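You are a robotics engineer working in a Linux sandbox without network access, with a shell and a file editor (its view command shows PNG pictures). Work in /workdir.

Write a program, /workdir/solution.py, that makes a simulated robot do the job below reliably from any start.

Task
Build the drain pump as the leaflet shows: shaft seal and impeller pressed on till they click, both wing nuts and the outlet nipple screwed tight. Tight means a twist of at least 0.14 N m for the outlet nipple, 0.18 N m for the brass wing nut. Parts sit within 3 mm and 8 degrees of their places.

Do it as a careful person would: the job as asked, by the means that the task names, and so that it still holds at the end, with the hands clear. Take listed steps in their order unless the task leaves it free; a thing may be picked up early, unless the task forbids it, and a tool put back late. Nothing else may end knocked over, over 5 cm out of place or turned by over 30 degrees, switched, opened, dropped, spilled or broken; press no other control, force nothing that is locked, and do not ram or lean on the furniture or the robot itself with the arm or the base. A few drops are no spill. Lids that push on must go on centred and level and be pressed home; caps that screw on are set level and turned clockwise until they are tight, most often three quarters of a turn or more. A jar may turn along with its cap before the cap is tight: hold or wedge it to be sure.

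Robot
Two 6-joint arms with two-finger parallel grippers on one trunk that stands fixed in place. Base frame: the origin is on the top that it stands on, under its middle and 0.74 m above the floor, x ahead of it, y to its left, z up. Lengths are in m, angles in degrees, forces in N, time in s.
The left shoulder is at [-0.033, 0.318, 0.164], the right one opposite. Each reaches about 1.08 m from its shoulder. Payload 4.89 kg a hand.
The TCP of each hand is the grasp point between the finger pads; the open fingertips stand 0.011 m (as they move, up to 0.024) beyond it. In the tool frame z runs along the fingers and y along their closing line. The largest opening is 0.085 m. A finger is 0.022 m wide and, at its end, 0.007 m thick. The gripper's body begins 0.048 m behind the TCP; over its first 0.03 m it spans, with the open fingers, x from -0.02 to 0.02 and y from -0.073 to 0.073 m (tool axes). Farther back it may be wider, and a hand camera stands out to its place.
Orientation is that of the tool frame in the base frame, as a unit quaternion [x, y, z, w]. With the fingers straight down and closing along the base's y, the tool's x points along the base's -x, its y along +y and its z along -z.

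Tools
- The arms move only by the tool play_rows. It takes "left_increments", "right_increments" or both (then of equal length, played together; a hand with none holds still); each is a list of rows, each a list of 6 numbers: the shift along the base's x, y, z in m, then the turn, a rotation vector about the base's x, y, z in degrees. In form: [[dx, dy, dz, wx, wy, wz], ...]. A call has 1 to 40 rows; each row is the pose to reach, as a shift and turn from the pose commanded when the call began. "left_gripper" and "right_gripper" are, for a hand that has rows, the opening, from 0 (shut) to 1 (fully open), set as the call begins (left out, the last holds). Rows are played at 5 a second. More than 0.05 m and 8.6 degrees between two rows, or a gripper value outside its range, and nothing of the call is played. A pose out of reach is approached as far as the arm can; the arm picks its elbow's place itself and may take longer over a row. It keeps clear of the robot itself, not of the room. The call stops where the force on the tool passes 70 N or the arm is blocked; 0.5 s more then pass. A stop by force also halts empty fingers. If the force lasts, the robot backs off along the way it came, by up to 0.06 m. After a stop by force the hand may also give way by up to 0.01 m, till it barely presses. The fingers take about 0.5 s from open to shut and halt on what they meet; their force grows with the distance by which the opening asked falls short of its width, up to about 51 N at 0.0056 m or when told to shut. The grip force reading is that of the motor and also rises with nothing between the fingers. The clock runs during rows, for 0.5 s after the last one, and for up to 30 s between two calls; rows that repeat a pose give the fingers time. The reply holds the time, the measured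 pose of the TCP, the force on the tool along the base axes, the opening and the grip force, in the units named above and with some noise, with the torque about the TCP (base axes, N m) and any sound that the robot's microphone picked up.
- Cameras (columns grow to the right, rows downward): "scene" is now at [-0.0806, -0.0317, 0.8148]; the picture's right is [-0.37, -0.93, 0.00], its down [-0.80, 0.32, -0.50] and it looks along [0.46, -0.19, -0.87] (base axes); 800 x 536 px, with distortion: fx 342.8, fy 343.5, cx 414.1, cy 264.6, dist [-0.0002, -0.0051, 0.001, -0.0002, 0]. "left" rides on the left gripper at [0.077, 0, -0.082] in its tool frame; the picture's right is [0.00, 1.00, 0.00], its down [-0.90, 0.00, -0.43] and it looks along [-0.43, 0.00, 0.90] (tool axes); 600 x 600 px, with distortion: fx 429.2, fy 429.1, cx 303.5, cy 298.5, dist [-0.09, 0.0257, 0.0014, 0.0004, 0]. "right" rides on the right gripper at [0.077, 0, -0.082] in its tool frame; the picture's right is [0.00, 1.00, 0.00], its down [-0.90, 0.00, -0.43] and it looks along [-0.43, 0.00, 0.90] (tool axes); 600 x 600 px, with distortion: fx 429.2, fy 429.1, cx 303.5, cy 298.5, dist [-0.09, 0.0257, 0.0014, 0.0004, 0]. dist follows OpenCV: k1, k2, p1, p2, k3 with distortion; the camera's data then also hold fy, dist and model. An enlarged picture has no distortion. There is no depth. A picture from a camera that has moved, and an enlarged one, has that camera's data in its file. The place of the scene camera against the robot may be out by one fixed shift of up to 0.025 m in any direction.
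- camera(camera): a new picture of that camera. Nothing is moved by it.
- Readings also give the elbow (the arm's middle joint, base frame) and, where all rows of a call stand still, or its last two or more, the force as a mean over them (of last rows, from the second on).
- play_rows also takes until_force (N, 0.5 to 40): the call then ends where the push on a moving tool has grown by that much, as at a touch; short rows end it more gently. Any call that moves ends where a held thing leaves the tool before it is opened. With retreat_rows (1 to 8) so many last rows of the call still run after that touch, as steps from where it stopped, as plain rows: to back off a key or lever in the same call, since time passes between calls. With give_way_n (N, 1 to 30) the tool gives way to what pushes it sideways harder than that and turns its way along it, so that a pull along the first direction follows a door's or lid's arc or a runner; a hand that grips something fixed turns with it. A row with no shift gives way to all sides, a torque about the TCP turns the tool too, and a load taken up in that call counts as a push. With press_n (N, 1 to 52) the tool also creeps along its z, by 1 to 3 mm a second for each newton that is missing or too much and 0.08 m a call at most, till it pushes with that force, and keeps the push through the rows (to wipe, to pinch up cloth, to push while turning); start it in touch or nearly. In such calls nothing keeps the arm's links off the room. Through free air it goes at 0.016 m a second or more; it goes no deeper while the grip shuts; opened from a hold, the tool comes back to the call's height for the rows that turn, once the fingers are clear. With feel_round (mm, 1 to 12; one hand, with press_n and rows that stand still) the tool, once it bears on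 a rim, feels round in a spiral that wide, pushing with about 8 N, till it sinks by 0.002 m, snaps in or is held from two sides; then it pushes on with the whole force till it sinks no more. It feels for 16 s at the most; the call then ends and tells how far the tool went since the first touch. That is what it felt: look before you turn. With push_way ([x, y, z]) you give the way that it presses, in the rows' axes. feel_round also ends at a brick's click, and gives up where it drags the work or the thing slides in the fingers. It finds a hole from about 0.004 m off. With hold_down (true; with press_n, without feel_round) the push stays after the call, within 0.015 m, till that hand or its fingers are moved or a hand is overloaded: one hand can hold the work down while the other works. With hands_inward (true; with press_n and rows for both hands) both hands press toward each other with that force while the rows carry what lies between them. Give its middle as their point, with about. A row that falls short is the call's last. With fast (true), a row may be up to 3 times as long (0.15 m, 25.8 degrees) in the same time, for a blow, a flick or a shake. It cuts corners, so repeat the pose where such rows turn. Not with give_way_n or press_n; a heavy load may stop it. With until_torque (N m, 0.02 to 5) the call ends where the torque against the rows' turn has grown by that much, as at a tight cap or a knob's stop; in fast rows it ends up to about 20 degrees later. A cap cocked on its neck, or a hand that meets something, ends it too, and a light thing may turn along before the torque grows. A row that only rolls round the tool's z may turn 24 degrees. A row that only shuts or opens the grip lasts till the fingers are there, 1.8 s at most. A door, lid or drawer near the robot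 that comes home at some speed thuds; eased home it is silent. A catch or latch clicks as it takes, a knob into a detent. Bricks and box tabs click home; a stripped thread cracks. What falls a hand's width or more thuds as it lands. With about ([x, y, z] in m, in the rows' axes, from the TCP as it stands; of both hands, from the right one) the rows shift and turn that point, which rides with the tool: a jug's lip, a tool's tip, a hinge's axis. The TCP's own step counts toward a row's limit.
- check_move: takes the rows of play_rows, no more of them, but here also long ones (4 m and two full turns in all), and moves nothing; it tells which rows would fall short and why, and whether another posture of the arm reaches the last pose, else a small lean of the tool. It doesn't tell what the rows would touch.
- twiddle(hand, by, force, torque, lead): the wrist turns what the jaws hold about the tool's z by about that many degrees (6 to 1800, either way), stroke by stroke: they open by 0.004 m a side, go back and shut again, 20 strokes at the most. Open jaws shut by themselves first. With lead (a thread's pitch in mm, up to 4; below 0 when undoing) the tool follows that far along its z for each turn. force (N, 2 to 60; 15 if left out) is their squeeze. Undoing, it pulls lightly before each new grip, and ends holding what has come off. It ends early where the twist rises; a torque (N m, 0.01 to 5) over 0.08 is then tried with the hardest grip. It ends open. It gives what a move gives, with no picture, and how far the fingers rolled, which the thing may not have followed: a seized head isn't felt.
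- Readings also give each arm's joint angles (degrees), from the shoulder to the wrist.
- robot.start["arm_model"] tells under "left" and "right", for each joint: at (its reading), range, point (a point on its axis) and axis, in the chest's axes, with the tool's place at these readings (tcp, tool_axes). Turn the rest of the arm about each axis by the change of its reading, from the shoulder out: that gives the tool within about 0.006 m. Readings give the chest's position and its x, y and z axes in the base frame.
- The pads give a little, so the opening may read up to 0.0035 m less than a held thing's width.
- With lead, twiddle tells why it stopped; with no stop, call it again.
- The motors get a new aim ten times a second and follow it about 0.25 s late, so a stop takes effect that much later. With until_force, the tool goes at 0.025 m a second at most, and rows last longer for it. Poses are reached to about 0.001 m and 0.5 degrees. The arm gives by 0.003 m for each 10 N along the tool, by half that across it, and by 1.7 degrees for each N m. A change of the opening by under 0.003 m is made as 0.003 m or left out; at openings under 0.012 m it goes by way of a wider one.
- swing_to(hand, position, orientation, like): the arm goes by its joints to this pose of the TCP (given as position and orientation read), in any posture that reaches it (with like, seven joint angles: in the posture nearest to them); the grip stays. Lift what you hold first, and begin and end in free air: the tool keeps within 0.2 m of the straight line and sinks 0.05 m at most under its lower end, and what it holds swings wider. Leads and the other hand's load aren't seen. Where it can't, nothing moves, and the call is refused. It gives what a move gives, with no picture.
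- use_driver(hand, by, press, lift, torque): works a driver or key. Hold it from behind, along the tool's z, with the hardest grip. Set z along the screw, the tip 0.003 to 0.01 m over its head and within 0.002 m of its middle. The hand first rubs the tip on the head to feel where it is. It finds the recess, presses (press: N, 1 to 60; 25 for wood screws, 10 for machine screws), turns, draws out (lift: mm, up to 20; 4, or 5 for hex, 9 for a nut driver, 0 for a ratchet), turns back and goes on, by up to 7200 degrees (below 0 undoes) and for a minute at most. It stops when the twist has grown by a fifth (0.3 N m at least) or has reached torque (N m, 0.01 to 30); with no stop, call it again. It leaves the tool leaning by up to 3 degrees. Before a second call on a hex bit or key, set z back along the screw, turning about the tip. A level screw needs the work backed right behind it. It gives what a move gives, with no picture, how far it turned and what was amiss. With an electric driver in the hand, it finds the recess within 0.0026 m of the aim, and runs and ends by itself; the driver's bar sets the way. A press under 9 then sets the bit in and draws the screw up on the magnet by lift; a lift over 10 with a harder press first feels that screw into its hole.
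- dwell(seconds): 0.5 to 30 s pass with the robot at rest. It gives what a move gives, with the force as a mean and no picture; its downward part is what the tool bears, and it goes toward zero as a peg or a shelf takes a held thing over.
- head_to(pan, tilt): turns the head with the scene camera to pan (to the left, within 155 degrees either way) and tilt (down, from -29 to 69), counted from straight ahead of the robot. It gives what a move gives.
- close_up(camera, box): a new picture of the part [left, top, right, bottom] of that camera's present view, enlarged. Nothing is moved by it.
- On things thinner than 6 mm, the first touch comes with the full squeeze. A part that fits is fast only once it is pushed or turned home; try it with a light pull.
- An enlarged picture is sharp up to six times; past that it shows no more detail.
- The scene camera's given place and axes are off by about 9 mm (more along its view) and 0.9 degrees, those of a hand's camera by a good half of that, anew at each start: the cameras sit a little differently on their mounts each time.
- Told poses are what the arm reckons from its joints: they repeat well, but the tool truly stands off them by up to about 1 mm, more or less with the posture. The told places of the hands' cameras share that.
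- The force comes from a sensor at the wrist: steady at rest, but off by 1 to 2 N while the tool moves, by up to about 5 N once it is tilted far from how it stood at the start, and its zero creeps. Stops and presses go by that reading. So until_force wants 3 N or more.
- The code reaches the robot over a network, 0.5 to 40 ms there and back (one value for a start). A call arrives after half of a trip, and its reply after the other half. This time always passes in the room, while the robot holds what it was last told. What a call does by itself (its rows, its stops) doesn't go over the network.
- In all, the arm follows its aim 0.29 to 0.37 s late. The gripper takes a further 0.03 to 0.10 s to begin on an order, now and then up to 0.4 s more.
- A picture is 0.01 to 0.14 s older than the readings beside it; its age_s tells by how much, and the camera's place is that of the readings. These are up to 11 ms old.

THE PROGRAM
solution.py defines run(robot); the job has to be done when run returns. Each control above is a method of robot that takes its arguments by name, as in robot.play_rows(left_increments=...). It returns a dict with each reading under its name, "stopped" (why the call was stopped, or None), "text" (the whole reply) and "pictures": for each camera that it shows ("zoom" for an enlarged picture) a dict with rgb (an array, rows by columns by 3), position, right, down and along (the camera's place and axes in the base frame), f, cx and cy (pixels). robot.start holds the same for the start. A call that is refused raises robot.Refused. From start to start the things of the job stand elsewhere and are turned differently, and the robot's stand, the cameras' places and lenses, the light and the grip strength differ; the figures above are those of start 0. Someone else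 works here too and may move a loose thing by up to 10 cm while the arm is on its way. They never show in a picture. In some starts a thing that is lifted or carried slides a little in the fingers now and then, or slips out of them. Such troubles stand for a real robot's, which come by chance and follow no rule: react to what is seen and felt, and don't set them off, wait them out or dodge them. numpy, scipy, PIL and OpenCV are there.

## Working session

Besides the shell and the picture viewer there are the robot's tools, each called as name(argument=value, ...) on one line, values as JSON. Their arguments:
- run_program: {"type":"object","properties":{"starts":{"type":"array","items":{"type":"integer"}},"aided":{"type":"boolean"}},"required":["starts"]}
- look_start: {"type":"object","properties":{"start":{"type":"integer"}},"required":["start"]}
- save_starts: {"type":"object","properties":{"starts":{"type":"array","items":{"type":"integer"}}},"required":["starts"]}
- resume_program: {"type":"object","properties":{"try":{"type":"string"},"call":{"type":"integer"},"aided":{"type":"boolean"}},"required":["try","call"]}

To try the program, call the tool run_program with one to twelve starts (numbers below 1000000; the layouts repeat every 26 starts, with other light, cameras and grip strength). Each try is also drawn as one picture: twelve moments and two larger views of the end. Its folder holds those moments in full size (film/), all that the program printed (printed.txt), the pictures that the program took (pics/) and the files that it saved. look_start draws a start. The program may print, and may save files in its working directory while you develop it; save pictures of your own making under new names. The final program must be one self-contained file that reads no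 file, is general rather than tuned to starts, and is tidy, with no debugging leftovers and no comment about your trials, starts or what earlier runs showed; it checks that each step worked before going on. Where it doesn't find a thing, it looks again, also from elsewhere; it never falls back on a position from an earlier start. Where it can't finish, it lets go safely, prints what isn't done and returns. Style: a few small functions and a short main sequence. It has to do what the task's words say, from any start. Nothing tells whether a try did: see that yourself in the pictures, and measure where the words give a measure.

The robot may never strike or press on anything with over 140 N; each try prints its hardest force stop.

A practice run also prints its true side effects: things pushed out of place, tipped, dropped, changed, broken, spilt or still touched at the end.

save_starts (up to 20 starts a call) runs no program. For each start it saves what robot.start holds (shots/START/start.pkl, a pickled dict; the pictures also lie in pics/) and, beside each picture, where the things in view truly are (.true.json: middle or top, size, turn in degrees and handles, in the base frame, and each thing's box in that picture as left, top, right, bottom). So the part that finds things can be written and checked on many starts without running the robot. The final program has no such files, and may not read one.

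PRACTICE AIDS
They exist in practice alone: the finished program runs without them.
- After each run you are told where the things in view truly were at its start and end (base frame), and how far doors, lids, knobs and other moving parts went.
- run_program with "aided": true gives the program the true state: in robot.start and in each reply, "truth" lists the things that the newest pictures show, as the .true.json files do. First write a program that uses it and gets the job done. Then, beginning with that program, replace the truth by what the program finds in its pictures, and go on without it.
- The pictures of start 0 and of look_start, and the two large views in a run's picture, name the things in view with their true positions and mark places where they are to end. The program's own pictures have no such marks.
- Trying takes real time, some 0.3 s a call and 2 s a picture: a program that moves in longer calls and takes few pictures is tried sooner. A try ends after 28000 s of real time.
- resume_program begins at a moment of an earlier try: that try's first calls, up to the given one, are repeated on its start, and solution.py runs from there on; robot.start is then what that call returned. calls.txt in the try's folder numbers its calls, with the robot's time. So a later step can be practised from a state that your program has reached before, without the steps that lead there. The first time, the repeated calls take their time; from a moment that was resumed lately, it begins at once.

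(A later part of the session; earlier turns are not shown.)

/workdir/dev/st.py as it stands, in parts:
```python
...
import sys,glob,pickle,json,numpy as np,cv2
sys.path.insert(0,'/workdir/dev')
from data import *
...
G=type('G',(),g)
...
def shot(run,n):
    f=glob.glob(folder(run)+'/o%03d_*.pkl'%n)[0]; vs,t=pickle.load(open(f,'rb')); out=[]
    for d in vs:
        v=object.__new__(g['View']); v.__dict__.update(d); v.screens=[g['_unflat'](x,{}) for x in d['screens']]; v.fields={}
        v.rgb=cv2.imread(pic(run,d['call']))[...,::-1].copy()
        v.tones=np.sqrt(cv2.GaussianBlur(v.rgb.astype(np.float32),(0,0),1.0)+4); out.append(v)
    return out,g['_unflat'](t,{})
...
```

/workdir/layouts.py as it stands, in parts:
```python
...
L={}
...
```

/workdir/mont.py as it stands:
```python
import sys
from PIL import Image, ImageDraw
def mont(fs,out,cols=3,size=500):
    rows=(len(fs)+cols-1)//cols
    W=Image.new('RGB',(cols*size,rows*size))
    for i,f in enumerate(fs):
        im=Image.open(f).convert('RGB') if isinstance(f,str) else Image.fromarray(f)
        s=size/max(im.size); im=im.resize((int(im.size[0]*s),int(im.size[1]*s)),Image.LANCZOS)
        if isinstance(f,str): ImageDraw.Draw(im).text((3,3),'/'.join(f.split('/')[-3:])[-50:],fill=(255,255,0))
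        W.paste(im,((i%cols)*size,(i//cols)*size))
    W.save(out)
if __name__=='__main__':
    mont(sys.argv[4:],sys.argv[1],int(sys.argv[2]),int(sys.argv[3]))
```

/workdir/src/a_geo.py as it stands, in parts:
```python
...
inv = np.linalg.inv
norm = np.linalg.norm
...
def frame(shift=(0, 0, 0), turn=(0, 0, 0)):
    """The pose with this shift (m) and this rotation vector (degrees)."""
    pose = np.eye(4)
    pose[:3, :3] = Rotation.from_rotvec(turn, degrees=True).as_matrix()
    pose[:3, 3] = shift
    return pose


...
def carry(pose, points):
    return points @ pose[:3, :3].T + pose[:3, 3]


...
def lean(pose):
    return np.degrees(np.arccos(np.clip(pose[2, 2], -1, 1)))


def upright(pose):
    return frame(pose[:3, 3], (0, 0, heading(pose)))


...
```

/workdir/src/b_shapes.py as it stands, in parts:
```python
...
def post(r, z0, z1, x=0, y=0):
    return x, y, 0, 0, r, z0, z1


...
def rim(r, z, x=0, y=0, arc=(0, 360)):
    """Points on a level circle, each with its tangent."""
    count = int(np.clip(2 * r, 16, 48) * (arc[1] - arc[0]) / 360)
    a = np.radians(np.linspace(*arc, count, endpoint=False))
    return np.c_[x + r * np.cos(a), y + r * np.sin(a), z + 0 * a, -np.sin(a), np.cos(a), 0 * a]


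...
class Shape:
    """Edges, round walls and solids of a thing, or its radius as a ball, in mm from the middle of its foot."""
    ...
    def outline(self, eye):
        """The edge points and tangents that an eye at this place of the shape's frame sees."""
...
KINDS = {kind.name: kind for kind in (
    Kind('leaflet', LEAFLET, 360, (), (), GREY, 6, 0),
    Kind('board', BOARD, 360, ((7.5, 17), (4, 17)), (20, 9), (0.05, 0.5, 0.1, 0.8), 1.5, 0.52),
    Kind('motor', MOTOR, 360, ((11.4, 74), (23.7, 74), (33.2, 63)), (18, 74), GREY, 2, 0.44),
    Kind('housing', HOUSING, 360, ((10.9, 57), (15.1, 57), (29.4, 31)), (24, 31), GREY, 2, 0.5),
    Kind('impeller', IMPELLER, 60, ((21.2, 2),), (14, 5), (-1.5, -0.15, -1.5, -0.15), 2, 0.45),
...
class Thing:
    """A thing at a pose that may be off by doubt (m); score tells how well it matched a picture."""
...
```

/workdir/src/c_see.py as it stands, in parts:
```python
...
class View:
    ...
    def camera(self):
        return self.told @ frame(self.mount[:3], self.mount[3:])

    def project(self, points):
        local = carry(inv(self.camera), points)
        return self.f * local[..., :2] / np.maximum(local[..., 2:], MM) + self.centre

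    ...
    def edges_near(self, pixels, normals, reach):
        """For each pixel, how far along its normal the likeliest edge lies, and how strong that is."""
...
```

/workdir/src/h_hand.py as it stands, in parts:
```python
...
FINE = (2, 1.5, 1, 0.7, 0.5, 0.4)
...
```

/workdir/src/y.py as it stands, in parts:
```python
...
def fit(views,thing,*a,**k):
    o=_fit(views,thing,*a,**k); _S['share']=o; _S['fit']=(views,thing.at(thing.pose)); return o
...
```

View /workdir/v/a.png

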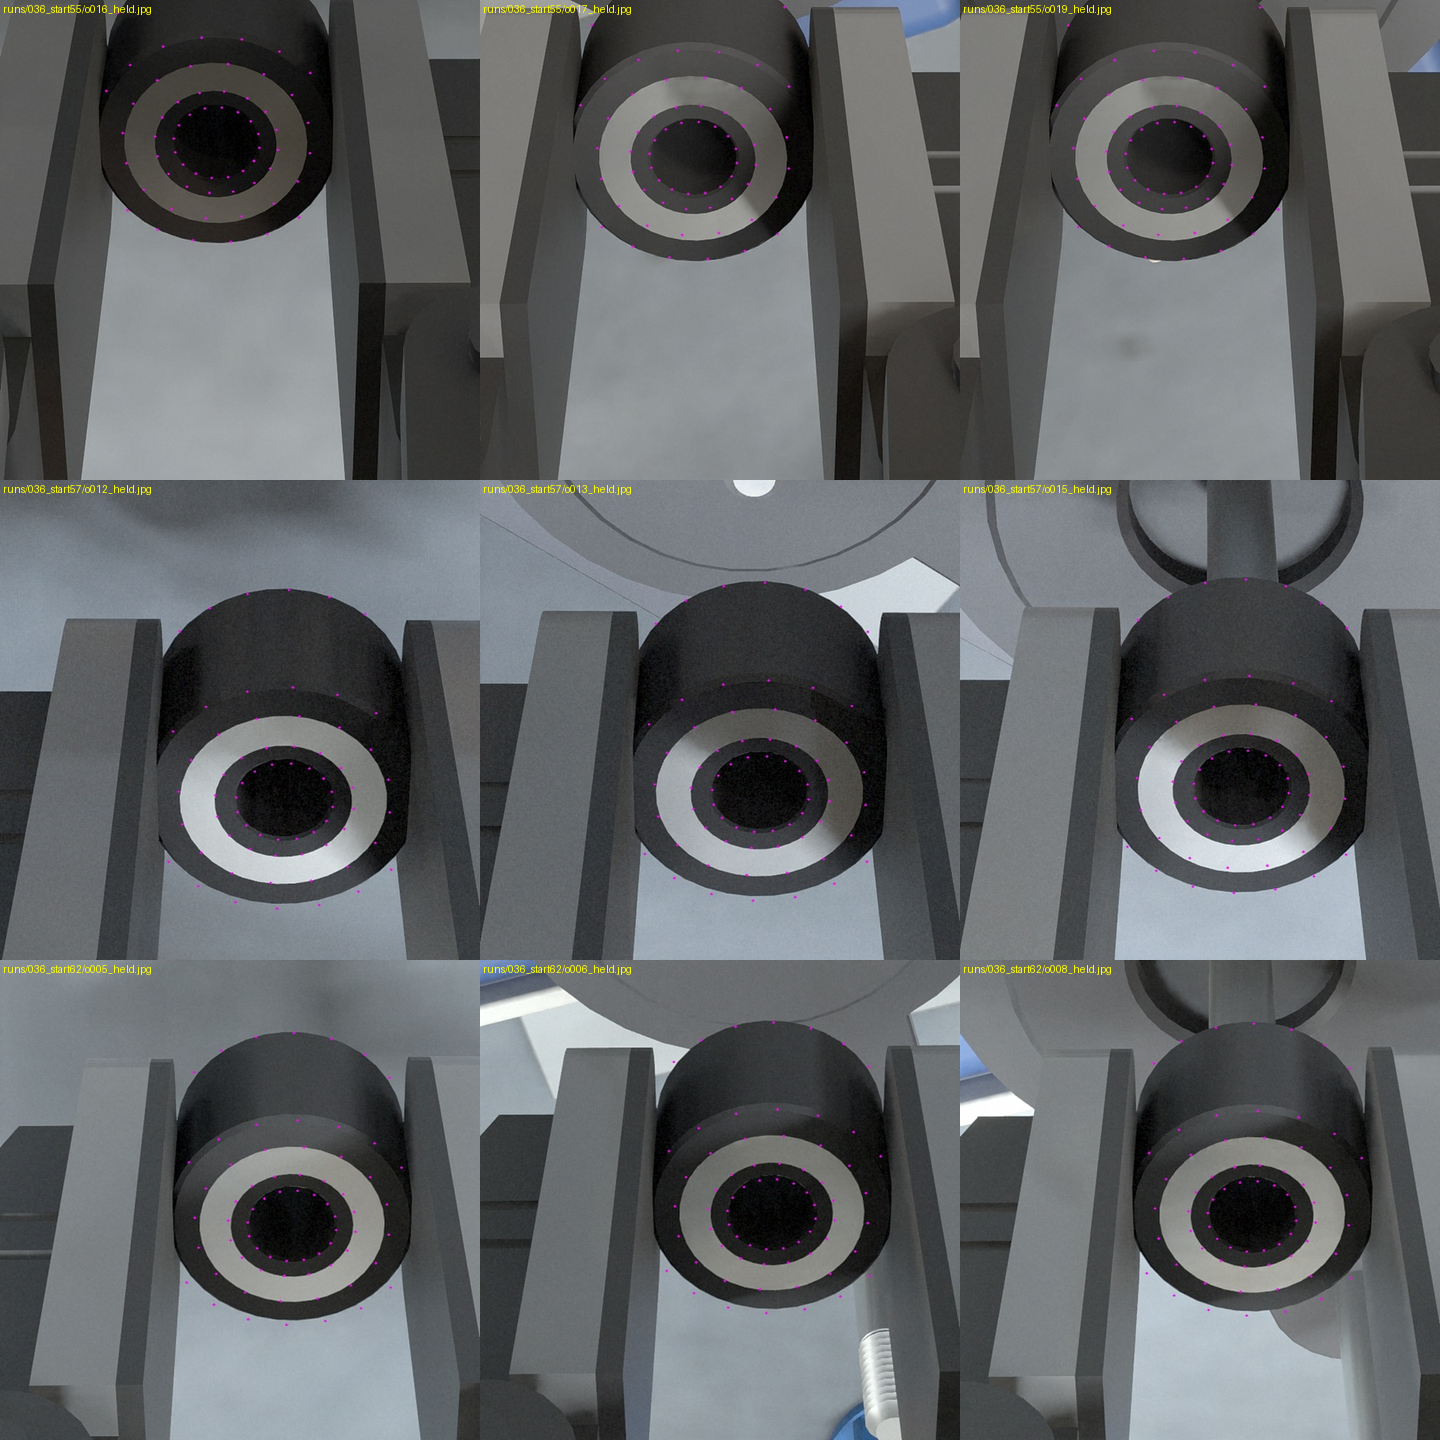

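```bash
cd /workdir; ls runs | tail -30 | tr '\n' ' '; ls runs/035_start44/pics 2>/dev/null | wc -l; cat dev/holds.py | head -40; python3 - <<'P'
from layouts import L
print([t for t in L[0] if 'seal' in t['name'] or 'nut' in t['name'] or 'nipple' in t['name']])
P
for n in nut impeller nipple housing ball; do echo $n; grep -h "holds $n" runs/036_start*/log.txt | awk '$NF+0<3 && $NF!~/^[0-9][0-9]\./{print $(NF-9),$(NF-6),$(NF-5),$(NF-4)}' | paste - - - - - - | head -8; done
```

```text
032_start37 033_start34 034_start28 034_start29 034_start30 034_start38 035_start39 035_start40 035_start41 035_start42 035_start43 035_start44 035_start45 035_start46 035_start47 035_start48 035_start49 035_start50 036_start51 036_start52 036_start53 036_start54 036_start55 036_start56 036_start57 036_start58 036_start59 036_start60 036_start61 036_start62 226
import re,sys,glob
for d in sorted(glob.glob('runs/%s*'%sys.argv[1])):
    out=[];cur=None
    for l in open(d+'/log.txt'):
        if re.match(r'  [lr]:take',l): cur=[]; out.append(cur)
        m=re.match(r'   holds (\w+) (\w+) .*hold \((\S+) (\S+) (\S+) \| (\S+) lean (\S+)\)',l)
        if m and cur is not None: cur.append(m.groups())
    print(d[5:],'; '.join(c[0][0][:4]+' '+'/'.join((x[4] if x[1]=='True' else 'X') for x in c) for c in out if c))
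[{'name': 'sealing ring', 'centre': [0.135, -0.104, 0.022], 'size': [0.058, 0.058, 0.005], 'yaw': -50.0, 'tilt': 0, 'foot_top_z': [0.019, 0.024]}, {'name': 'shaft seal', 'centre': [0.081, -0.051, 0.006], 'size': [0.02, 0.02, 0.012], 'yaw': 116.0, 'tilt': 0, 'foot_top_z': [0.0, 0.012]}, {'name': 'brass wing nut', 'centre': [0.522, -0.42, 0.009], 'size': [0.032, 0.015, 0.018], 'yaw': 57.0, 'tilt': 0, 'foot_top_z': [0.0, 0.018]}, {'name': 'brass wing nut', 'centre': [0.478, -0.576, 0.009], 'size': [0.032, 0.015, 0.018], 'yaw': 113.0, 'tilt': 0, 'foot_top_z': [0.0, 0.018]}, {'name': 'outlet nipple', 'centre': [0.273, -0.268, 0.02], 'size': [0.034, 0.034, 0.04], 'yaw': -44.0, 'tilt': 0, 'foot_top_z': [0.0, 0.04]}]
nut
0.89 (-0.6 -0.2 24.9	0.29 (-0.6 -0.2 24.9	0.35 (-0.6 -0.2 24.9	0.51 (-1.2 -0.2 25.7	0.86 (-0.2 -0.1 25.7	0.53 (-0.2 -0.3 25.3
0.55 (-0.2 -0.3 25.3	0.92 (0.2 0.4 25.7	0.85 (0.1 0.4 25.6	0.86 (-0.2 0.2 25.2	0.93 (0.1 -0.2 25.6	0.90 (0.1 -0.2 25.5
0.85 (0.2 -0.4 25.4	0.90 (-0.2 0.0 26.0	0.84 (-0.5 0.2 26.1	0.87 (-0.4 0.6 26.0	0.84 (0.5 0.1 25.4	0.91 (0.3 0.3 25.4
0.87 (0.2 -0.1 25.0	0.92 (-0.0 0.2 25.4	0.86 (-0.2 -0.1 25.4	0.84 (-0.3 0.1 25.5	0.84 (0.2 -0.2 25.9	0.78 (0.7 -0.1 26.0
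0.80 (0.7 -0.1 26.2	0.83 (-0.3 0.0 26.7	0.89 (-0.2 0.4 26.4	0.79 (-0.2 0.1 26.4	0.87 (-0.4 0.3 26.3	0.96 (-0.5 0.2 25.5
0.96 (-0.9 0.4 25.4	0.86 (-0.2 -0.1 25.7	0.85 (-0.4 0.2 25.4	0.84 (-0.6 0.3 25.3	0.84 (0.1 -0.4 26.0	0.95 (-0.1 -0.4 26.0
0.96 (-0.2 -0.3 26.2	0.92 (0.3 0.3 25.3	0.88 (0.2 0.3 25.5	0.85 (0.3 0.4 25.8	0.75 (0.5 0.4 25.1	0.86 (0.7 0.3 25.6
0.90 (1.1 0.6 25.8	0.90 (0.4 -0.4 26.1	0.80 (0.2 -0.1 26.4	0.82 (0.1 -0.1 26.5	0.80 (0.1 0.3 25.3	0.54 (0.1 0.2 25.3
impeller
0.82 (0.4 0.1 24.5	0.78 (0.4 -0.4 28.9	0.78 (0.4 -0.0 28.4	0.83 (0.3 0.7 24.6	0.88 (0.7 0.3 24.4	0.87 (0.5 0.6 24.6
0.85 (-0.4 -0.2 24.4	0.89 (-0.2 0.1 24.4	0.87 (0.1 -0.2 24.2	0.73 (-0.4 -0.4 24.8	0.86 (-0.7 -0.2 24.4	0.85 (-0.4 -0.1 24.7
0.79 (0.8 -0.6 24.4	0.81 (0.5 -0.5 25.0	0.78 (0.6 -0.5 24.7	0.86 (0.4 0.2 24.9	0.92 (0.3 -0.0 24.7	0.92 (0.2 0.1 24.6
0.88 (-0.1 0.1 24.2	0.85 (-0.4 0.0 24.4	0.80 (-0.3 -0.2 24.3	0.76 (0.1 -0.1 24.4	0.81 (0.2 -0.1 25.1	0.83 (0.1 -0.2 24.9
0.88 (0.1 0.5 25.0	0.88 (-0.1 0.4 25.1	0.88 (0.1 0.4 24.9	0.91 (-0.2 -0.4 24.1	0.85 (0.1 -0.3 24.3	0.86 (-0.4 -0.4 24.0
0.77 (0.5 0.1 24.9	0.84 (0.6 0.4 24.6	0.82 (0.3 -0.0 24.6	0.90 (-0.6 0.2 24.0	0.84 (-0.8 0.6 24.4	0.85 (-0.5 0.2 23.9
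nipple
0.96 (0.0 0.6 41.0	0.94 (0.0 0.5 41.1	0.93 (0.2 0.4 41.1	0.61 (-0.5 0.7 43.5	0.86 (-0.7 0.1 42.9	0.81 (-0.5 0.0 42.8
0.89 (0.2 0.3 42.6	0.97 (-0.2 0.2 42.3	0.95 (-0.2 0.3 42.5	0.88 (-0.3 0.4 41.5	0.94 (-0.4 0.5 41.5	0.95 (-0.5 0.6 41.4
0.94 (0.5 -0.4 42.9	0.94 (0.5 -0.6 42.8	0.93 (0.7 -0.3 42.9	0.85 (0.1 0.5 41.8	0.90 (0.6 0.4 42.0	0.84 (0.6 0.2 41.9
0.51 (-0.2 -0.2 42.2	0.54 (0.3 -0.0 43.0	0.57 (0.1 -0.1 42.9	0.93 (0.0 -0.2 42.0	0.94 (0.4 -0.4 41.8	0.91 (0.1 -0.4 41.8
0.92 (-0.1 -0.9 42.5	0.95 (-0.1 -1.1 42.9	0.95 (-0.1 -1.3 42.8	0.93 (0.5 0.3 42.1	0.95 (0.3 0.4 42.0	0.96 (0.1 0.5 42.2
0.92 (0.2 -0.7 41.5	0.97 (0.6 -0.4 41.6	0.92 (0.7 -0.5 41.3			
housing
0.80 (0.7 0.1 59.4	0.80 (0.5 -0.0 59.5	0.82 (0.2 0.2 59.3	0.74 (-0.2 0.2 59.8	0.84 (-0.2 1.1 59.8	0.79 (0.3 1.3 59.5
0.75 (0.6 0.4 59.8	0.86 (0.1 0.2 60.1	0.86 (-0.0 0.2 60.2	0.79 (-0.3 -0.1 59.8	0.81 (0.1 0.3 59.9	0.82 (-0.2 0.0 60.1
0.89 (-0.1 0.0 59.3	0.86 (0.3 0.2 59.5	0.85 (0.2 0.2 59.7	0.86 (-0.3 -0.2 59.6	0.80 (-0.2 -0.6 60.1	0.80 (0.0 -0.4 60.1
0.79 (0.0 -0.0 59.3	0.82 (-0.0 0.4 59.5	0.83 (-0.1 0.1 59.5	0.76 (-0.3 -0.3 59.5	0.78 (-0.2 -0.0 59.6	0.75 (-0.3 0.3 59.5
0.77 (0.1 -0.3 59.8	0.83 (0.3 -0.2 59.7	0.80 (0.1 -0.2 59.5	0.89 (0.1 0.2 59.8	0.85 (-0.4 0.4 59.7	0.91 (0.0 0.3 59.5
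0.84 (0.1 0.5 59.4	0.81 (0.1 0.3 59.8	0.81 (0.1 0.7 59.8	0.83 (0.4 -0.2 59.6	0.23 (0.4 -0.2 59.6	0.27 (0.4 -0.2 59.6
0.23 (0.4 -0.2 59.6	0.84 (0.6 -0.1 59.3	0.81 (0.9 0.1 59.6	0.82 (0.8 -0.2 59.4		
ball
0.99 (0.1 0.2 25.1	0.92 (-0.2 0.5 24.7	1.00 (-0.5 0.3 24.4	0.91 (-0.0 0.1 24.3	0.96 (-0.2 0.2 24.2	0.98 (-0.3 0.1 23.9
0.92 (-0.2 -0.2 24.8	0.92 (-0.6 0.1 24.4	1.00 (-0.2 -0.2 24.2	1.00 (-0.1 -0.1 24.3	0.83 (-0.1 0.1 23.9	0.86 (-0.4 0.2 24.2
1.00 (0.0 0.1 24.1	0.83 (0.1 0.4 24.2	0.85 (-0.1 0.7 24.1	0.83 (0.0 0.6 24.4	0.91 (-0.4 0.6 24.5	0.87 (-0.8 0.7 24.2
0.66 (0.4 -0.2 25.0	0.91 (0.8 0.3 24.5	1.00 (0.9 0.6 23.8	1.00 (0.1 0.5 24.3	1.00 (0.1 0.4 24.5	1.00 (-0.2 0.6 24.0
1.00 (-0.2 -0.1 24.9	1.00 (-0.4 -0.1 24.3	1.00 (-0.6 -0.1 24.1	0.85 (0.4 0.4 24.9	0.85 (0.4 0.7 24.4	0.83 (0.5 0.4 24.1
1.00 (-0.0 0.3 24.7	0.92 (0.1 -0.3 24.6	1.00 (-0.4 0.1 24.4			
```

```bash
cd /workdir; cat > /tmp/sealfit.py <<'P'
import sys,re,glob; sys.path.insert(0,'/workdir/dev')
from st import *
from scipy.optimize import least_squares
MM=.001
sets=[]
for d in sorted(glob.glob('/workdir/runs/03[56]_start*')):
    run=d.split('/')[-1]; lines=open(d+'/log.txt').read().split('\n'); last=None
    for i,l in enumerate(lines):
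        m=re.match(r'   track seal True .* o(\d+)_',l)
        if m: last=int(m[1])
        if 'r:reach_rou' in l: z=float(l.split('(')[1].split()[2]); ln=float(l.split('lean ')[1].split(')')[0])
        m=re.match(r'   holds seal True .* o(\d+)_',l)
        if m and last and ln<2:
            try:
                tv,t=shot(run,last); hv,h=shot(run,int(m[1]))
                if abs(t.pose[2,3])<1e-4 and len(tv)==2: sets.append((run,tv,t,hv[0],z))
            except Exception as e: print(run,e)
            last=None
print(len(sets))
pickle.dump([(s[0],) for s in sets],open('/tmp/ss.pkl','wb'))
# radial profile of edge strength per circle height
ims=[]
for run,tv,t,hv,z in sets[:6]:
    ims.append(np.clip((hv.rgb/255.)**.5*255,0,255).astype(np.uint8)[...,::-1])
cv2.imwrite('/workdir/v/a.png',np.vstack([np.hstack(ims[:3]),np.hstack(ims[3:6])]))
C=np.array([(10,0),(10,12),(7.58,12),(4.97,12),(3.46,12)],float)
def poses(P,k):
    run,tv,t,hv,z=sets[k]; a=G.frame((*(t.pose[:2,3]+P[k,:2]*MM),0)); b=G.frame(hv.tool[:3,3]+np.array([P[k,2],P[k,3],-z+P[k,4]])*MM)
    return [(tv[0],a),(tv[1],a),(hv,b)]
P=np.zeros((len(sets),5))
for reach in (1.2,.8,.6,.4,.3,.3):
    obs=[]
    for k in range(len(sets)):
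        for j,(v,pose) in enumerate(poses(P,k)):
            for c,(r,zz) in enumerate(C):
                th=G.Thing(G.KINDS['seal'],pose); th.shape=G.Shape([np.vstack([G.rim(24,zz)])*[r/24,r/24,1,1,1,1]],[],[G.post(9.8,0,11.8)])
                pts,pix,nor=v.outline(th)
                if len(pts)<3: continue
                px=np.linalg.norm(pose[:3,3]-v.camera[:3,3])/v.f
                off,s=v.edges_near(pix,nor,max(reach*MM/px,2.5)); ok=s>.1
                obs.append((k,j,c,pts[ok,:2]/(r*MM),pix[ok]+off[ok,None]*nor[ok],nor[ok],px/MM))
    def res(x):
        Cc=x[:10].reshape(5,2); Pp=x[10:].reshape(-1,5); out=[(Cc[0,1])*3,*(Pp[:,4]/1.5*.3)]; cache={}
        for k,j,c,u,q,n,px in obs:
            if k not in cache: cache[k]=poses(Pp,k)
            v,pose=cache[k][j]; w=G.carry(pose,np.c_[u*Cc[c,0],0*u[:,0]+Cc[c,1]]*MM)
            out.extend(((v.project(w)-q)*n).sum(1)*px)
        return np.array(out)
    sp=np.zeros((len(res(np.r_[C.ravel(),P.ravel()])),10+P.size),bool); sp[0,1]=1; i=1
    for k in range(len(sets)): sp[i,10+5*k+4]=1; i+=1
    for k,j,c,u,*_ in obs: sp[i:i+len(u),2*c:2*c+2]=1; sp[i:i+len(u),10+5*k:15+5*k]=1; i+=len(u)
    r=least_squares(res,np.r_[C.ravel(),P.ravel()],loss='cauchy',f_scale=reach/4,jac_sparsity=sp,max_nfev=12)
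    C=r.x[:10].reshape(5,2); P=r.x[10:].reshape(-1,5); print(reach,C.ravel().round(2),np.median(abs(r.fun)).round(3))
for k,s in enumerate(sets):
    off=s[3].tool[:3,:3].T@np.r_[P[k,2:4],0]; print(s[0],P[k,:2].round(2),off[:2].round(2),P[k,4].round(2))
P
python3 /tmp/sealfit.py
```

```text
24
1.2 [ 9.98  0.29 10.04 11.82  7.54 12.47  4.93 12.46  3.46 12.  ] 0.115
0.8 [10.02  0.54 10.05 11.84  7.53 12.55  4.93 12.52  3.44 12.11] 0.096
0.6 [10.04  0.64 10.04 11.86  7.53 12.55  4.93 12.53  3.45 12.14] 0.091
0.4 [10.05  0.72 10.04 11.89  7.54 12.57  4.93 12.56  3.43 12.15] 0.078
0.3 [10.04  0.73 10.04 11.9   7.54 12.58  4.93 12.57  3.43 12.16] 0.069
0.3 [10.04  0.74 10.04 11.91  7.54 12.6   4.93 12.58  3.43 12.17] 0.063
035_start39 [ 0.07 -0.21] [-0.27  0.41] 0.21
035_start40 [ 0.07 -0.15] [0.07 0.05] -0.09
035_start42 [-0.08 -0.13] [ 0.2  -0.11] -0.24
035_start44 [ 0.16 -0.06] [0.22 0.03] -0.23
035_start45 [ 0.04 -0.14] [-0.31 -0.27] 0.19
035_start46 [-0.14 -0.1 ] [0.03 0.01] -0.12
035_start47 [-0.17  0.04] [-0.36  0.2 ] 0.23
035_start48 [-0.11 -0.01] [-0.36 -0.11] 0.27
035_start48 [-0.15 -0.1 ] [ 0.03 -0.02] -0.03
035_start49 [-0.17  0.03] [0.06 0.17] -0.11
035_start50 [ 0.13 -0.1 ] [0.06 0.21] -0.1
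036_start52 [ 0.09 -0.17] [0.48 0.45] -0.41
036_start53 [ 0.03 -0.14] [-0.26  0.03] 0.17
036_start55 [-0.18  0.11] [-0.05  0.03] 0.06
036_start55 [-0.08  0.01] [-0.12  0.32] 0.05
036_start56 [ 0.17 -0.02] [0.05 0.03] -0.11
036_start57 [-0.18  0.06] [-0.16  0.45] 0.13
036_start57 [-0.13  0.18] [-0.31 -0.29] 0.22
036_start58 [-0.19  0.15] [0.17 0.23] -0.19
036_start59 [ 0.1  -0.06] [-0.11  0.1 ] 0.02
036_start60 [0.17 0.06] [-0.02  0.05] -0.06
036_start61 [-0.06 -0.19] [0.29 0.02] -0.27
036_start62 [0.06 0.24] [-0.14 -0.04] 0.11
036_start62 [0.06 0.13] [-0.33 -0.06] 0.22
```

View /workdir/v/a.png

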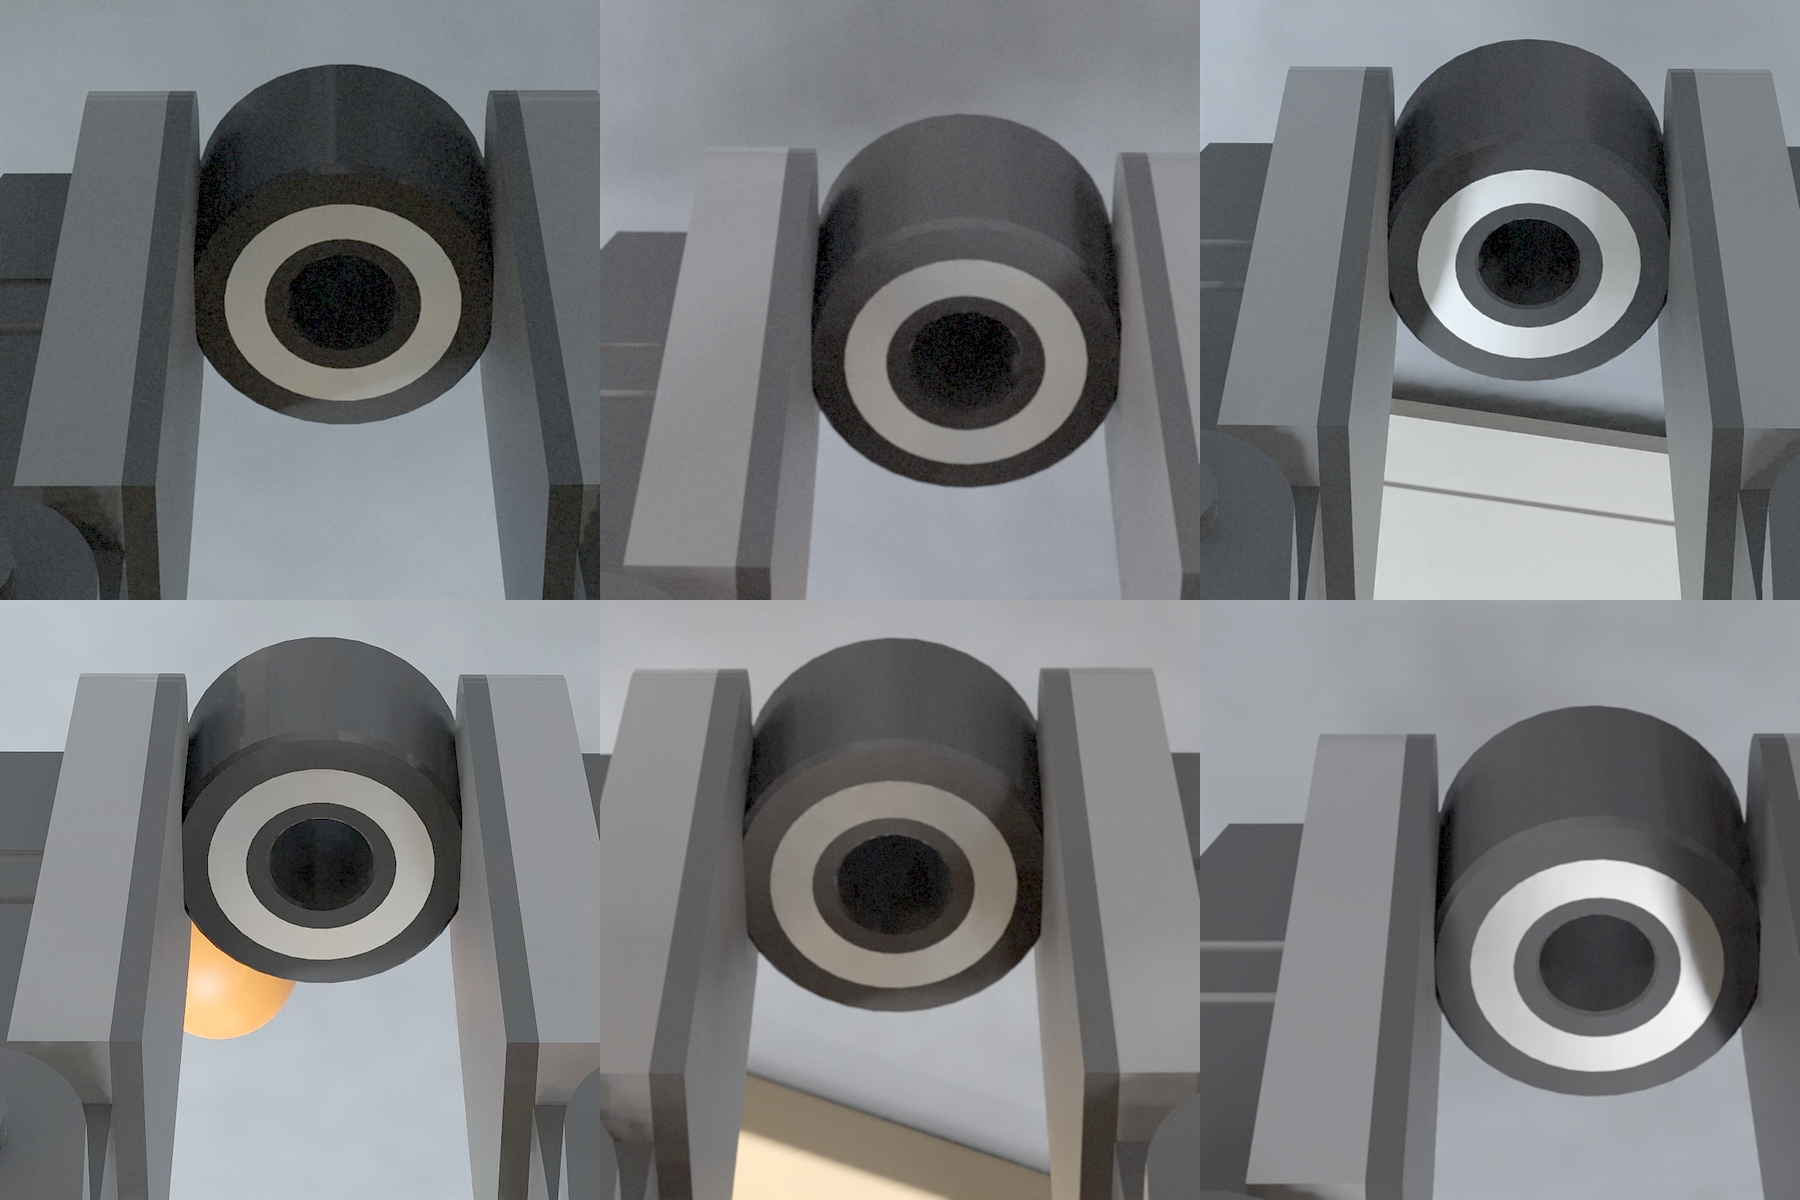

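```bash
cd /workdir; cat > /tmp/drift.py <<'P'
import sys,re,glob; sys.path.insert(0,'/workdir/dev')
from st import *
MM=.001
old=G.KINDS['seal'].shape
def mk(d): return G.Shape([G.rim(r,z+d) for r,z in ((10.04,.74),(10.04,11.9),(7.54,12.6),(4.93,12.58),(3.43,12.17))],[G.post(10,0,12)],[G.post(10,0,12)])
shapes=[old,mk(0),mk(-.3)]
rows=[]
for d in sorted(glob.glob('/workdir/runs/03[56]_start*')):
    run=d.split('/')[-1]
    for l in open(d+'/log.txt'):
        if 'r:reach_rou' in l: z=float(l.split('(')[1].split()[2]); ln=float(l.split('lean ')[1].split(')')[0])
        m=re.match(r'   holds seal True .* o(\d+)_',l)
        if m and ln<2:
            vs,t=shot(run,int(m[1])); v=vs[0]; row=[]
            for sh in shapes:
                t.shape=sh; t.pose=G.frame(v.tool[:3,3]-[0,0,z*MM]); 
                for _ in range(4):
                    s=G.fit([v],t,G.FINE,(0.0015,0.0007,0.003,2,5,4),axes=v.tool[:3,:3]); ln2=G.lean(t.pose)
                    if ln2<1.5: t.pose=G.upright(t.pose); G.fit([v],t,G.FINE[-3:],(.001,.001,.001,0,0,2))
                o=(np.linalg.inv(v.tool)@t.pose)[:3,3]/MM; row+=[o[0],o[1],o[2]-z,s,ln2]
            rows.append(row)
rows=np.array(rows); print(len(rows)); print(np.median(rows,0).reshape(3,5)); print(1.48*np.median(abs(rows-np.median(rows,0)),0).reshape(3,5)); print(abs(rows).max(0).reshape(3,5))
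P
python3 /tmp/drift.py
```

```text
77
[[-1.307  0.176  1.221  0.745  0.597]
 [-0.891  0.181  0.975  0.887  0.6  ]
 [-0.905  0.18   0.695  0.892  0.604]]
[[0.557 0.208 1.087 0.066 0.552]
 [0.437 0.207 0.46  0.09  0.319]
 [0.431 0.202 0.467 0.088 0.308]]
[[2.186 0.72  3.482 0.858 6.819]
 [2.123 0.689 2.749 1.    6.907]
 [2.128 0.686 3.049 1.    6.91 ]]
```

```bash
cd /workdir; grep -n -A8 "^STEP 9" runs/036_start51/log.txt | cut -c1-170 | head -3; awk '/^STEP 9/,/^STEP 11/' runs/036_start51/log.txt | grep -E "track nut|holds|TROUBLE" | cut -c1-150; awk '/^STEP 13/,/^STEP 14/' runs/036_start51/log.txt | grep -E "track nut|TROUBLE" | cut -c1-150 | head -24
```

```text
140:STEP 9 start the first wing nut call 223 t=355 cpu=36
141-   track nut True (450.5 -585.1 0.0 | 172.6 lean 0.0) share 0.75 o049_nut
142-   track nut True (450.5 -585.1 0.0 | 172.4 lean 0.0) share 0.78 o050_nut
   track nut True (450.5 -585.1 0.0 | 172.6 lean 0.0) share 0.75 o049_nut
   track nut True (450.5 -585.1 0.0 | 172.4 lean 0.0) share 0.78 o050_nut
   holds nut True (450.3 -585.0 26.0 | 173.0 lean 0.0) share 0.89 o051_held hold (-0.6 -0.2 24.9 | 179.3 lean 0.3)
   holds nut False (380.4 -317.3 132.6 | 154.4 lean 1.0) share 0.29 o052_held hold (-0.6 -0.2 24.9 | 179.3 lean 0.3)
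   holds nut False (379.3 -316.9 107.9 | 158.2 lean 0.6) share 0.35 o054_held hold (-0.6 -0.2 24.9 | 179.3 lean 0.3)
TROUBLE the nut sits askew in the fingers ['start_thread', 'line_up', 'check_hold']
   holds nut True (499.9 -420.1 26.1 | 123.8 lean 0.0) share 0.51 o055_held hold (-1.2 -0.2 25.7 | -178.3 lean 0.5)
   track nut True (500.3 -418.9 0.0 | 137.7 lean 0.0) share 0.80 o056_nut
   track nut True (500.1 -419.0 0.0 | 137.2 lean 0.0) share 0.71 o057_nut
   holds nut True (499.7 -419.1 25.1 | 136.6 lean 0.0) share 0.86 o058_held hold (-0.2 -0.1 25.7 | -179.3 lean 0.3)
   holds nut True (379.3 -317.6 144.0 | 155.2 lean 0.0) share 0.53 o059_held hold (-0.2 -0.3 25.3 | -178.7 lean 0.2)
   holds nut True (379.5 -317.8 119.0 | 155.7 lean 0.0) share 0.55 o061_held hold (-0.2 -0.3 25.3 | -178.2 lean 0.1)
   track nut False (379.6 -316.4 107.5 | -127.8 lean 0.0) share 0.42 o064_nut
TROUBLE the nut is not on its thread ['run_down', 'get_round']
   track nut True (379.4 -316.4 107.4 | -129.8 lean 0.0) share 0.70 o066_nut
   track nut False (322.6 -403.8 104.1 | -114.7 lean 0.0) share 0.33 o077_nut
TROUBLE the nut is not on its thread ['tighten_nuts', 'tighten', 'get_round']
   track nut True (322.7 -403.7 103.9 | -107.9 lean 0.0) share 0.44 o079_nut
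   track nut True (381.0 -318.1 104.1 | -69.2 lean 0.0) share 0.76 o081_nut
   track nut True (323.2 -404.5 103.7 | -49.2 lean 0.0) share 0.64 o083_nut
   track nut True (381.6 -317.8 103.6 | -18.2 lean 0.0) share 0.78 o085_nut
   track nut True (323.1 -402.7 102.4 | -171.8 lean 0.0) share 0.69 o087_nut
   track nut True (381.8 -317.0 102.8 | -142.6 lean 0.0) share 0.78 o089_nut
   track nut False (323.9 -403.6 101.7 | -114.8 lean 0.0) share 0.40 o091_nut
TROUBLE the nut is not on its thread ['tighten_nuts', 'tighten', 'get_round']
   track nut False (324.0 -403.6 101.8 | -116.0 lean 0.0) share 0.40 o093_nut
TROUBLE the nut is not on its thread ['tighten_nuts', 'tighten', 'get_round']
   track nut False (324.1 -403.4 102.1 | -116.4 lean 0.0) share 0.38 o095_nut
TROUBLE the nut is not on its thread ['tighten_nuts', 'tighten', 'get_round']
   track nut False (323.9 -403.6 102.1 | -116.2 lean 0.0) share 0.41 o097_nut
TROUBLE the nut is not on its thread ['tighten_nuts', 'tighten', 'get_round']
   track nut True (324.1 -403.4 101.8 | -116.0 lean 0.0) share 0.42 o099_nut
   track nut True (383.3 -318.0 102.7 | -42.0 lean 0.0) share 0.50 o101_nut
   track nut True (324.7 -402.6 102.6 | -120.1 lean 0.0) share 0.69 o103_nut
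```

```bash
cd /workdir; R=runs/036_start51; python3 mont.py v/a.png 3 480 $R/o051_held.jpg $R/o052_held.jpg $R/o059_held.jpg $R/o064_nut.jpg $R/o077_nut.jpg $R/o091_nut.jpg $R/o099_nut.jpg $R/o101_nut.jpg $R/o103_nut.jpg; cat >> /tmp/drift.py <<'P'
print(rows[:24,5:10].round(2))
P
python3 /tmp/drift.py | tail -24
```

```text
[[-0.92  0.56  0.64  0.87  0.44]
 [-0.72  0.28  0.56  0.87  0.53]
 [-0.72  0.39  0.34  0.83  0.49]
 [-0.75 -0.01  0.98  0.89  0.62]
 [-0.65  0.11  1.07  0.85  0.82]
 [-1.04 -0.09  1.18  0.89  1.1 ]
 [-0.89 -0.18  1.74  0.93  0.46]
 [-1.27  0.06  1.06  0.94  0.62]
 [-1.17  0.54  1.49  0.92  0.9 ]
 [-0.51  0.15  1.22  0.92  0.36]
 [-0.46  0.17  0.68  0.99  0.6 ]
 [-0.69  0.06  1.25  1.    0.31]
 [-1.   -0.28  0.78  0.89  0.5 ]
 [-1.41  0.02  1.29  0.95  0.69]
 [-1.33  0.    1.17  0.94  0.78]
 [-1.48  0.14  1.7   0.92  0.71]
 [-0.82  0.04  1.09  0.86  1.26]
 [-0.77  0.16  0.75  0.87  1.28]
 [-1.53  0.33  1.22  0.89  0.5 ]
 [-1.67  0.17  1.35  0.86  0.4 ]
 [-1.65  0.09  1.01  0.88  0.51]
 [-1.02 -0.26  0.76  0.8   0.43]
 [-2.12  0.02  0.99  0.97  0.58]
 [-1.63 -0.01  0.4   0.95  2.25]]
```

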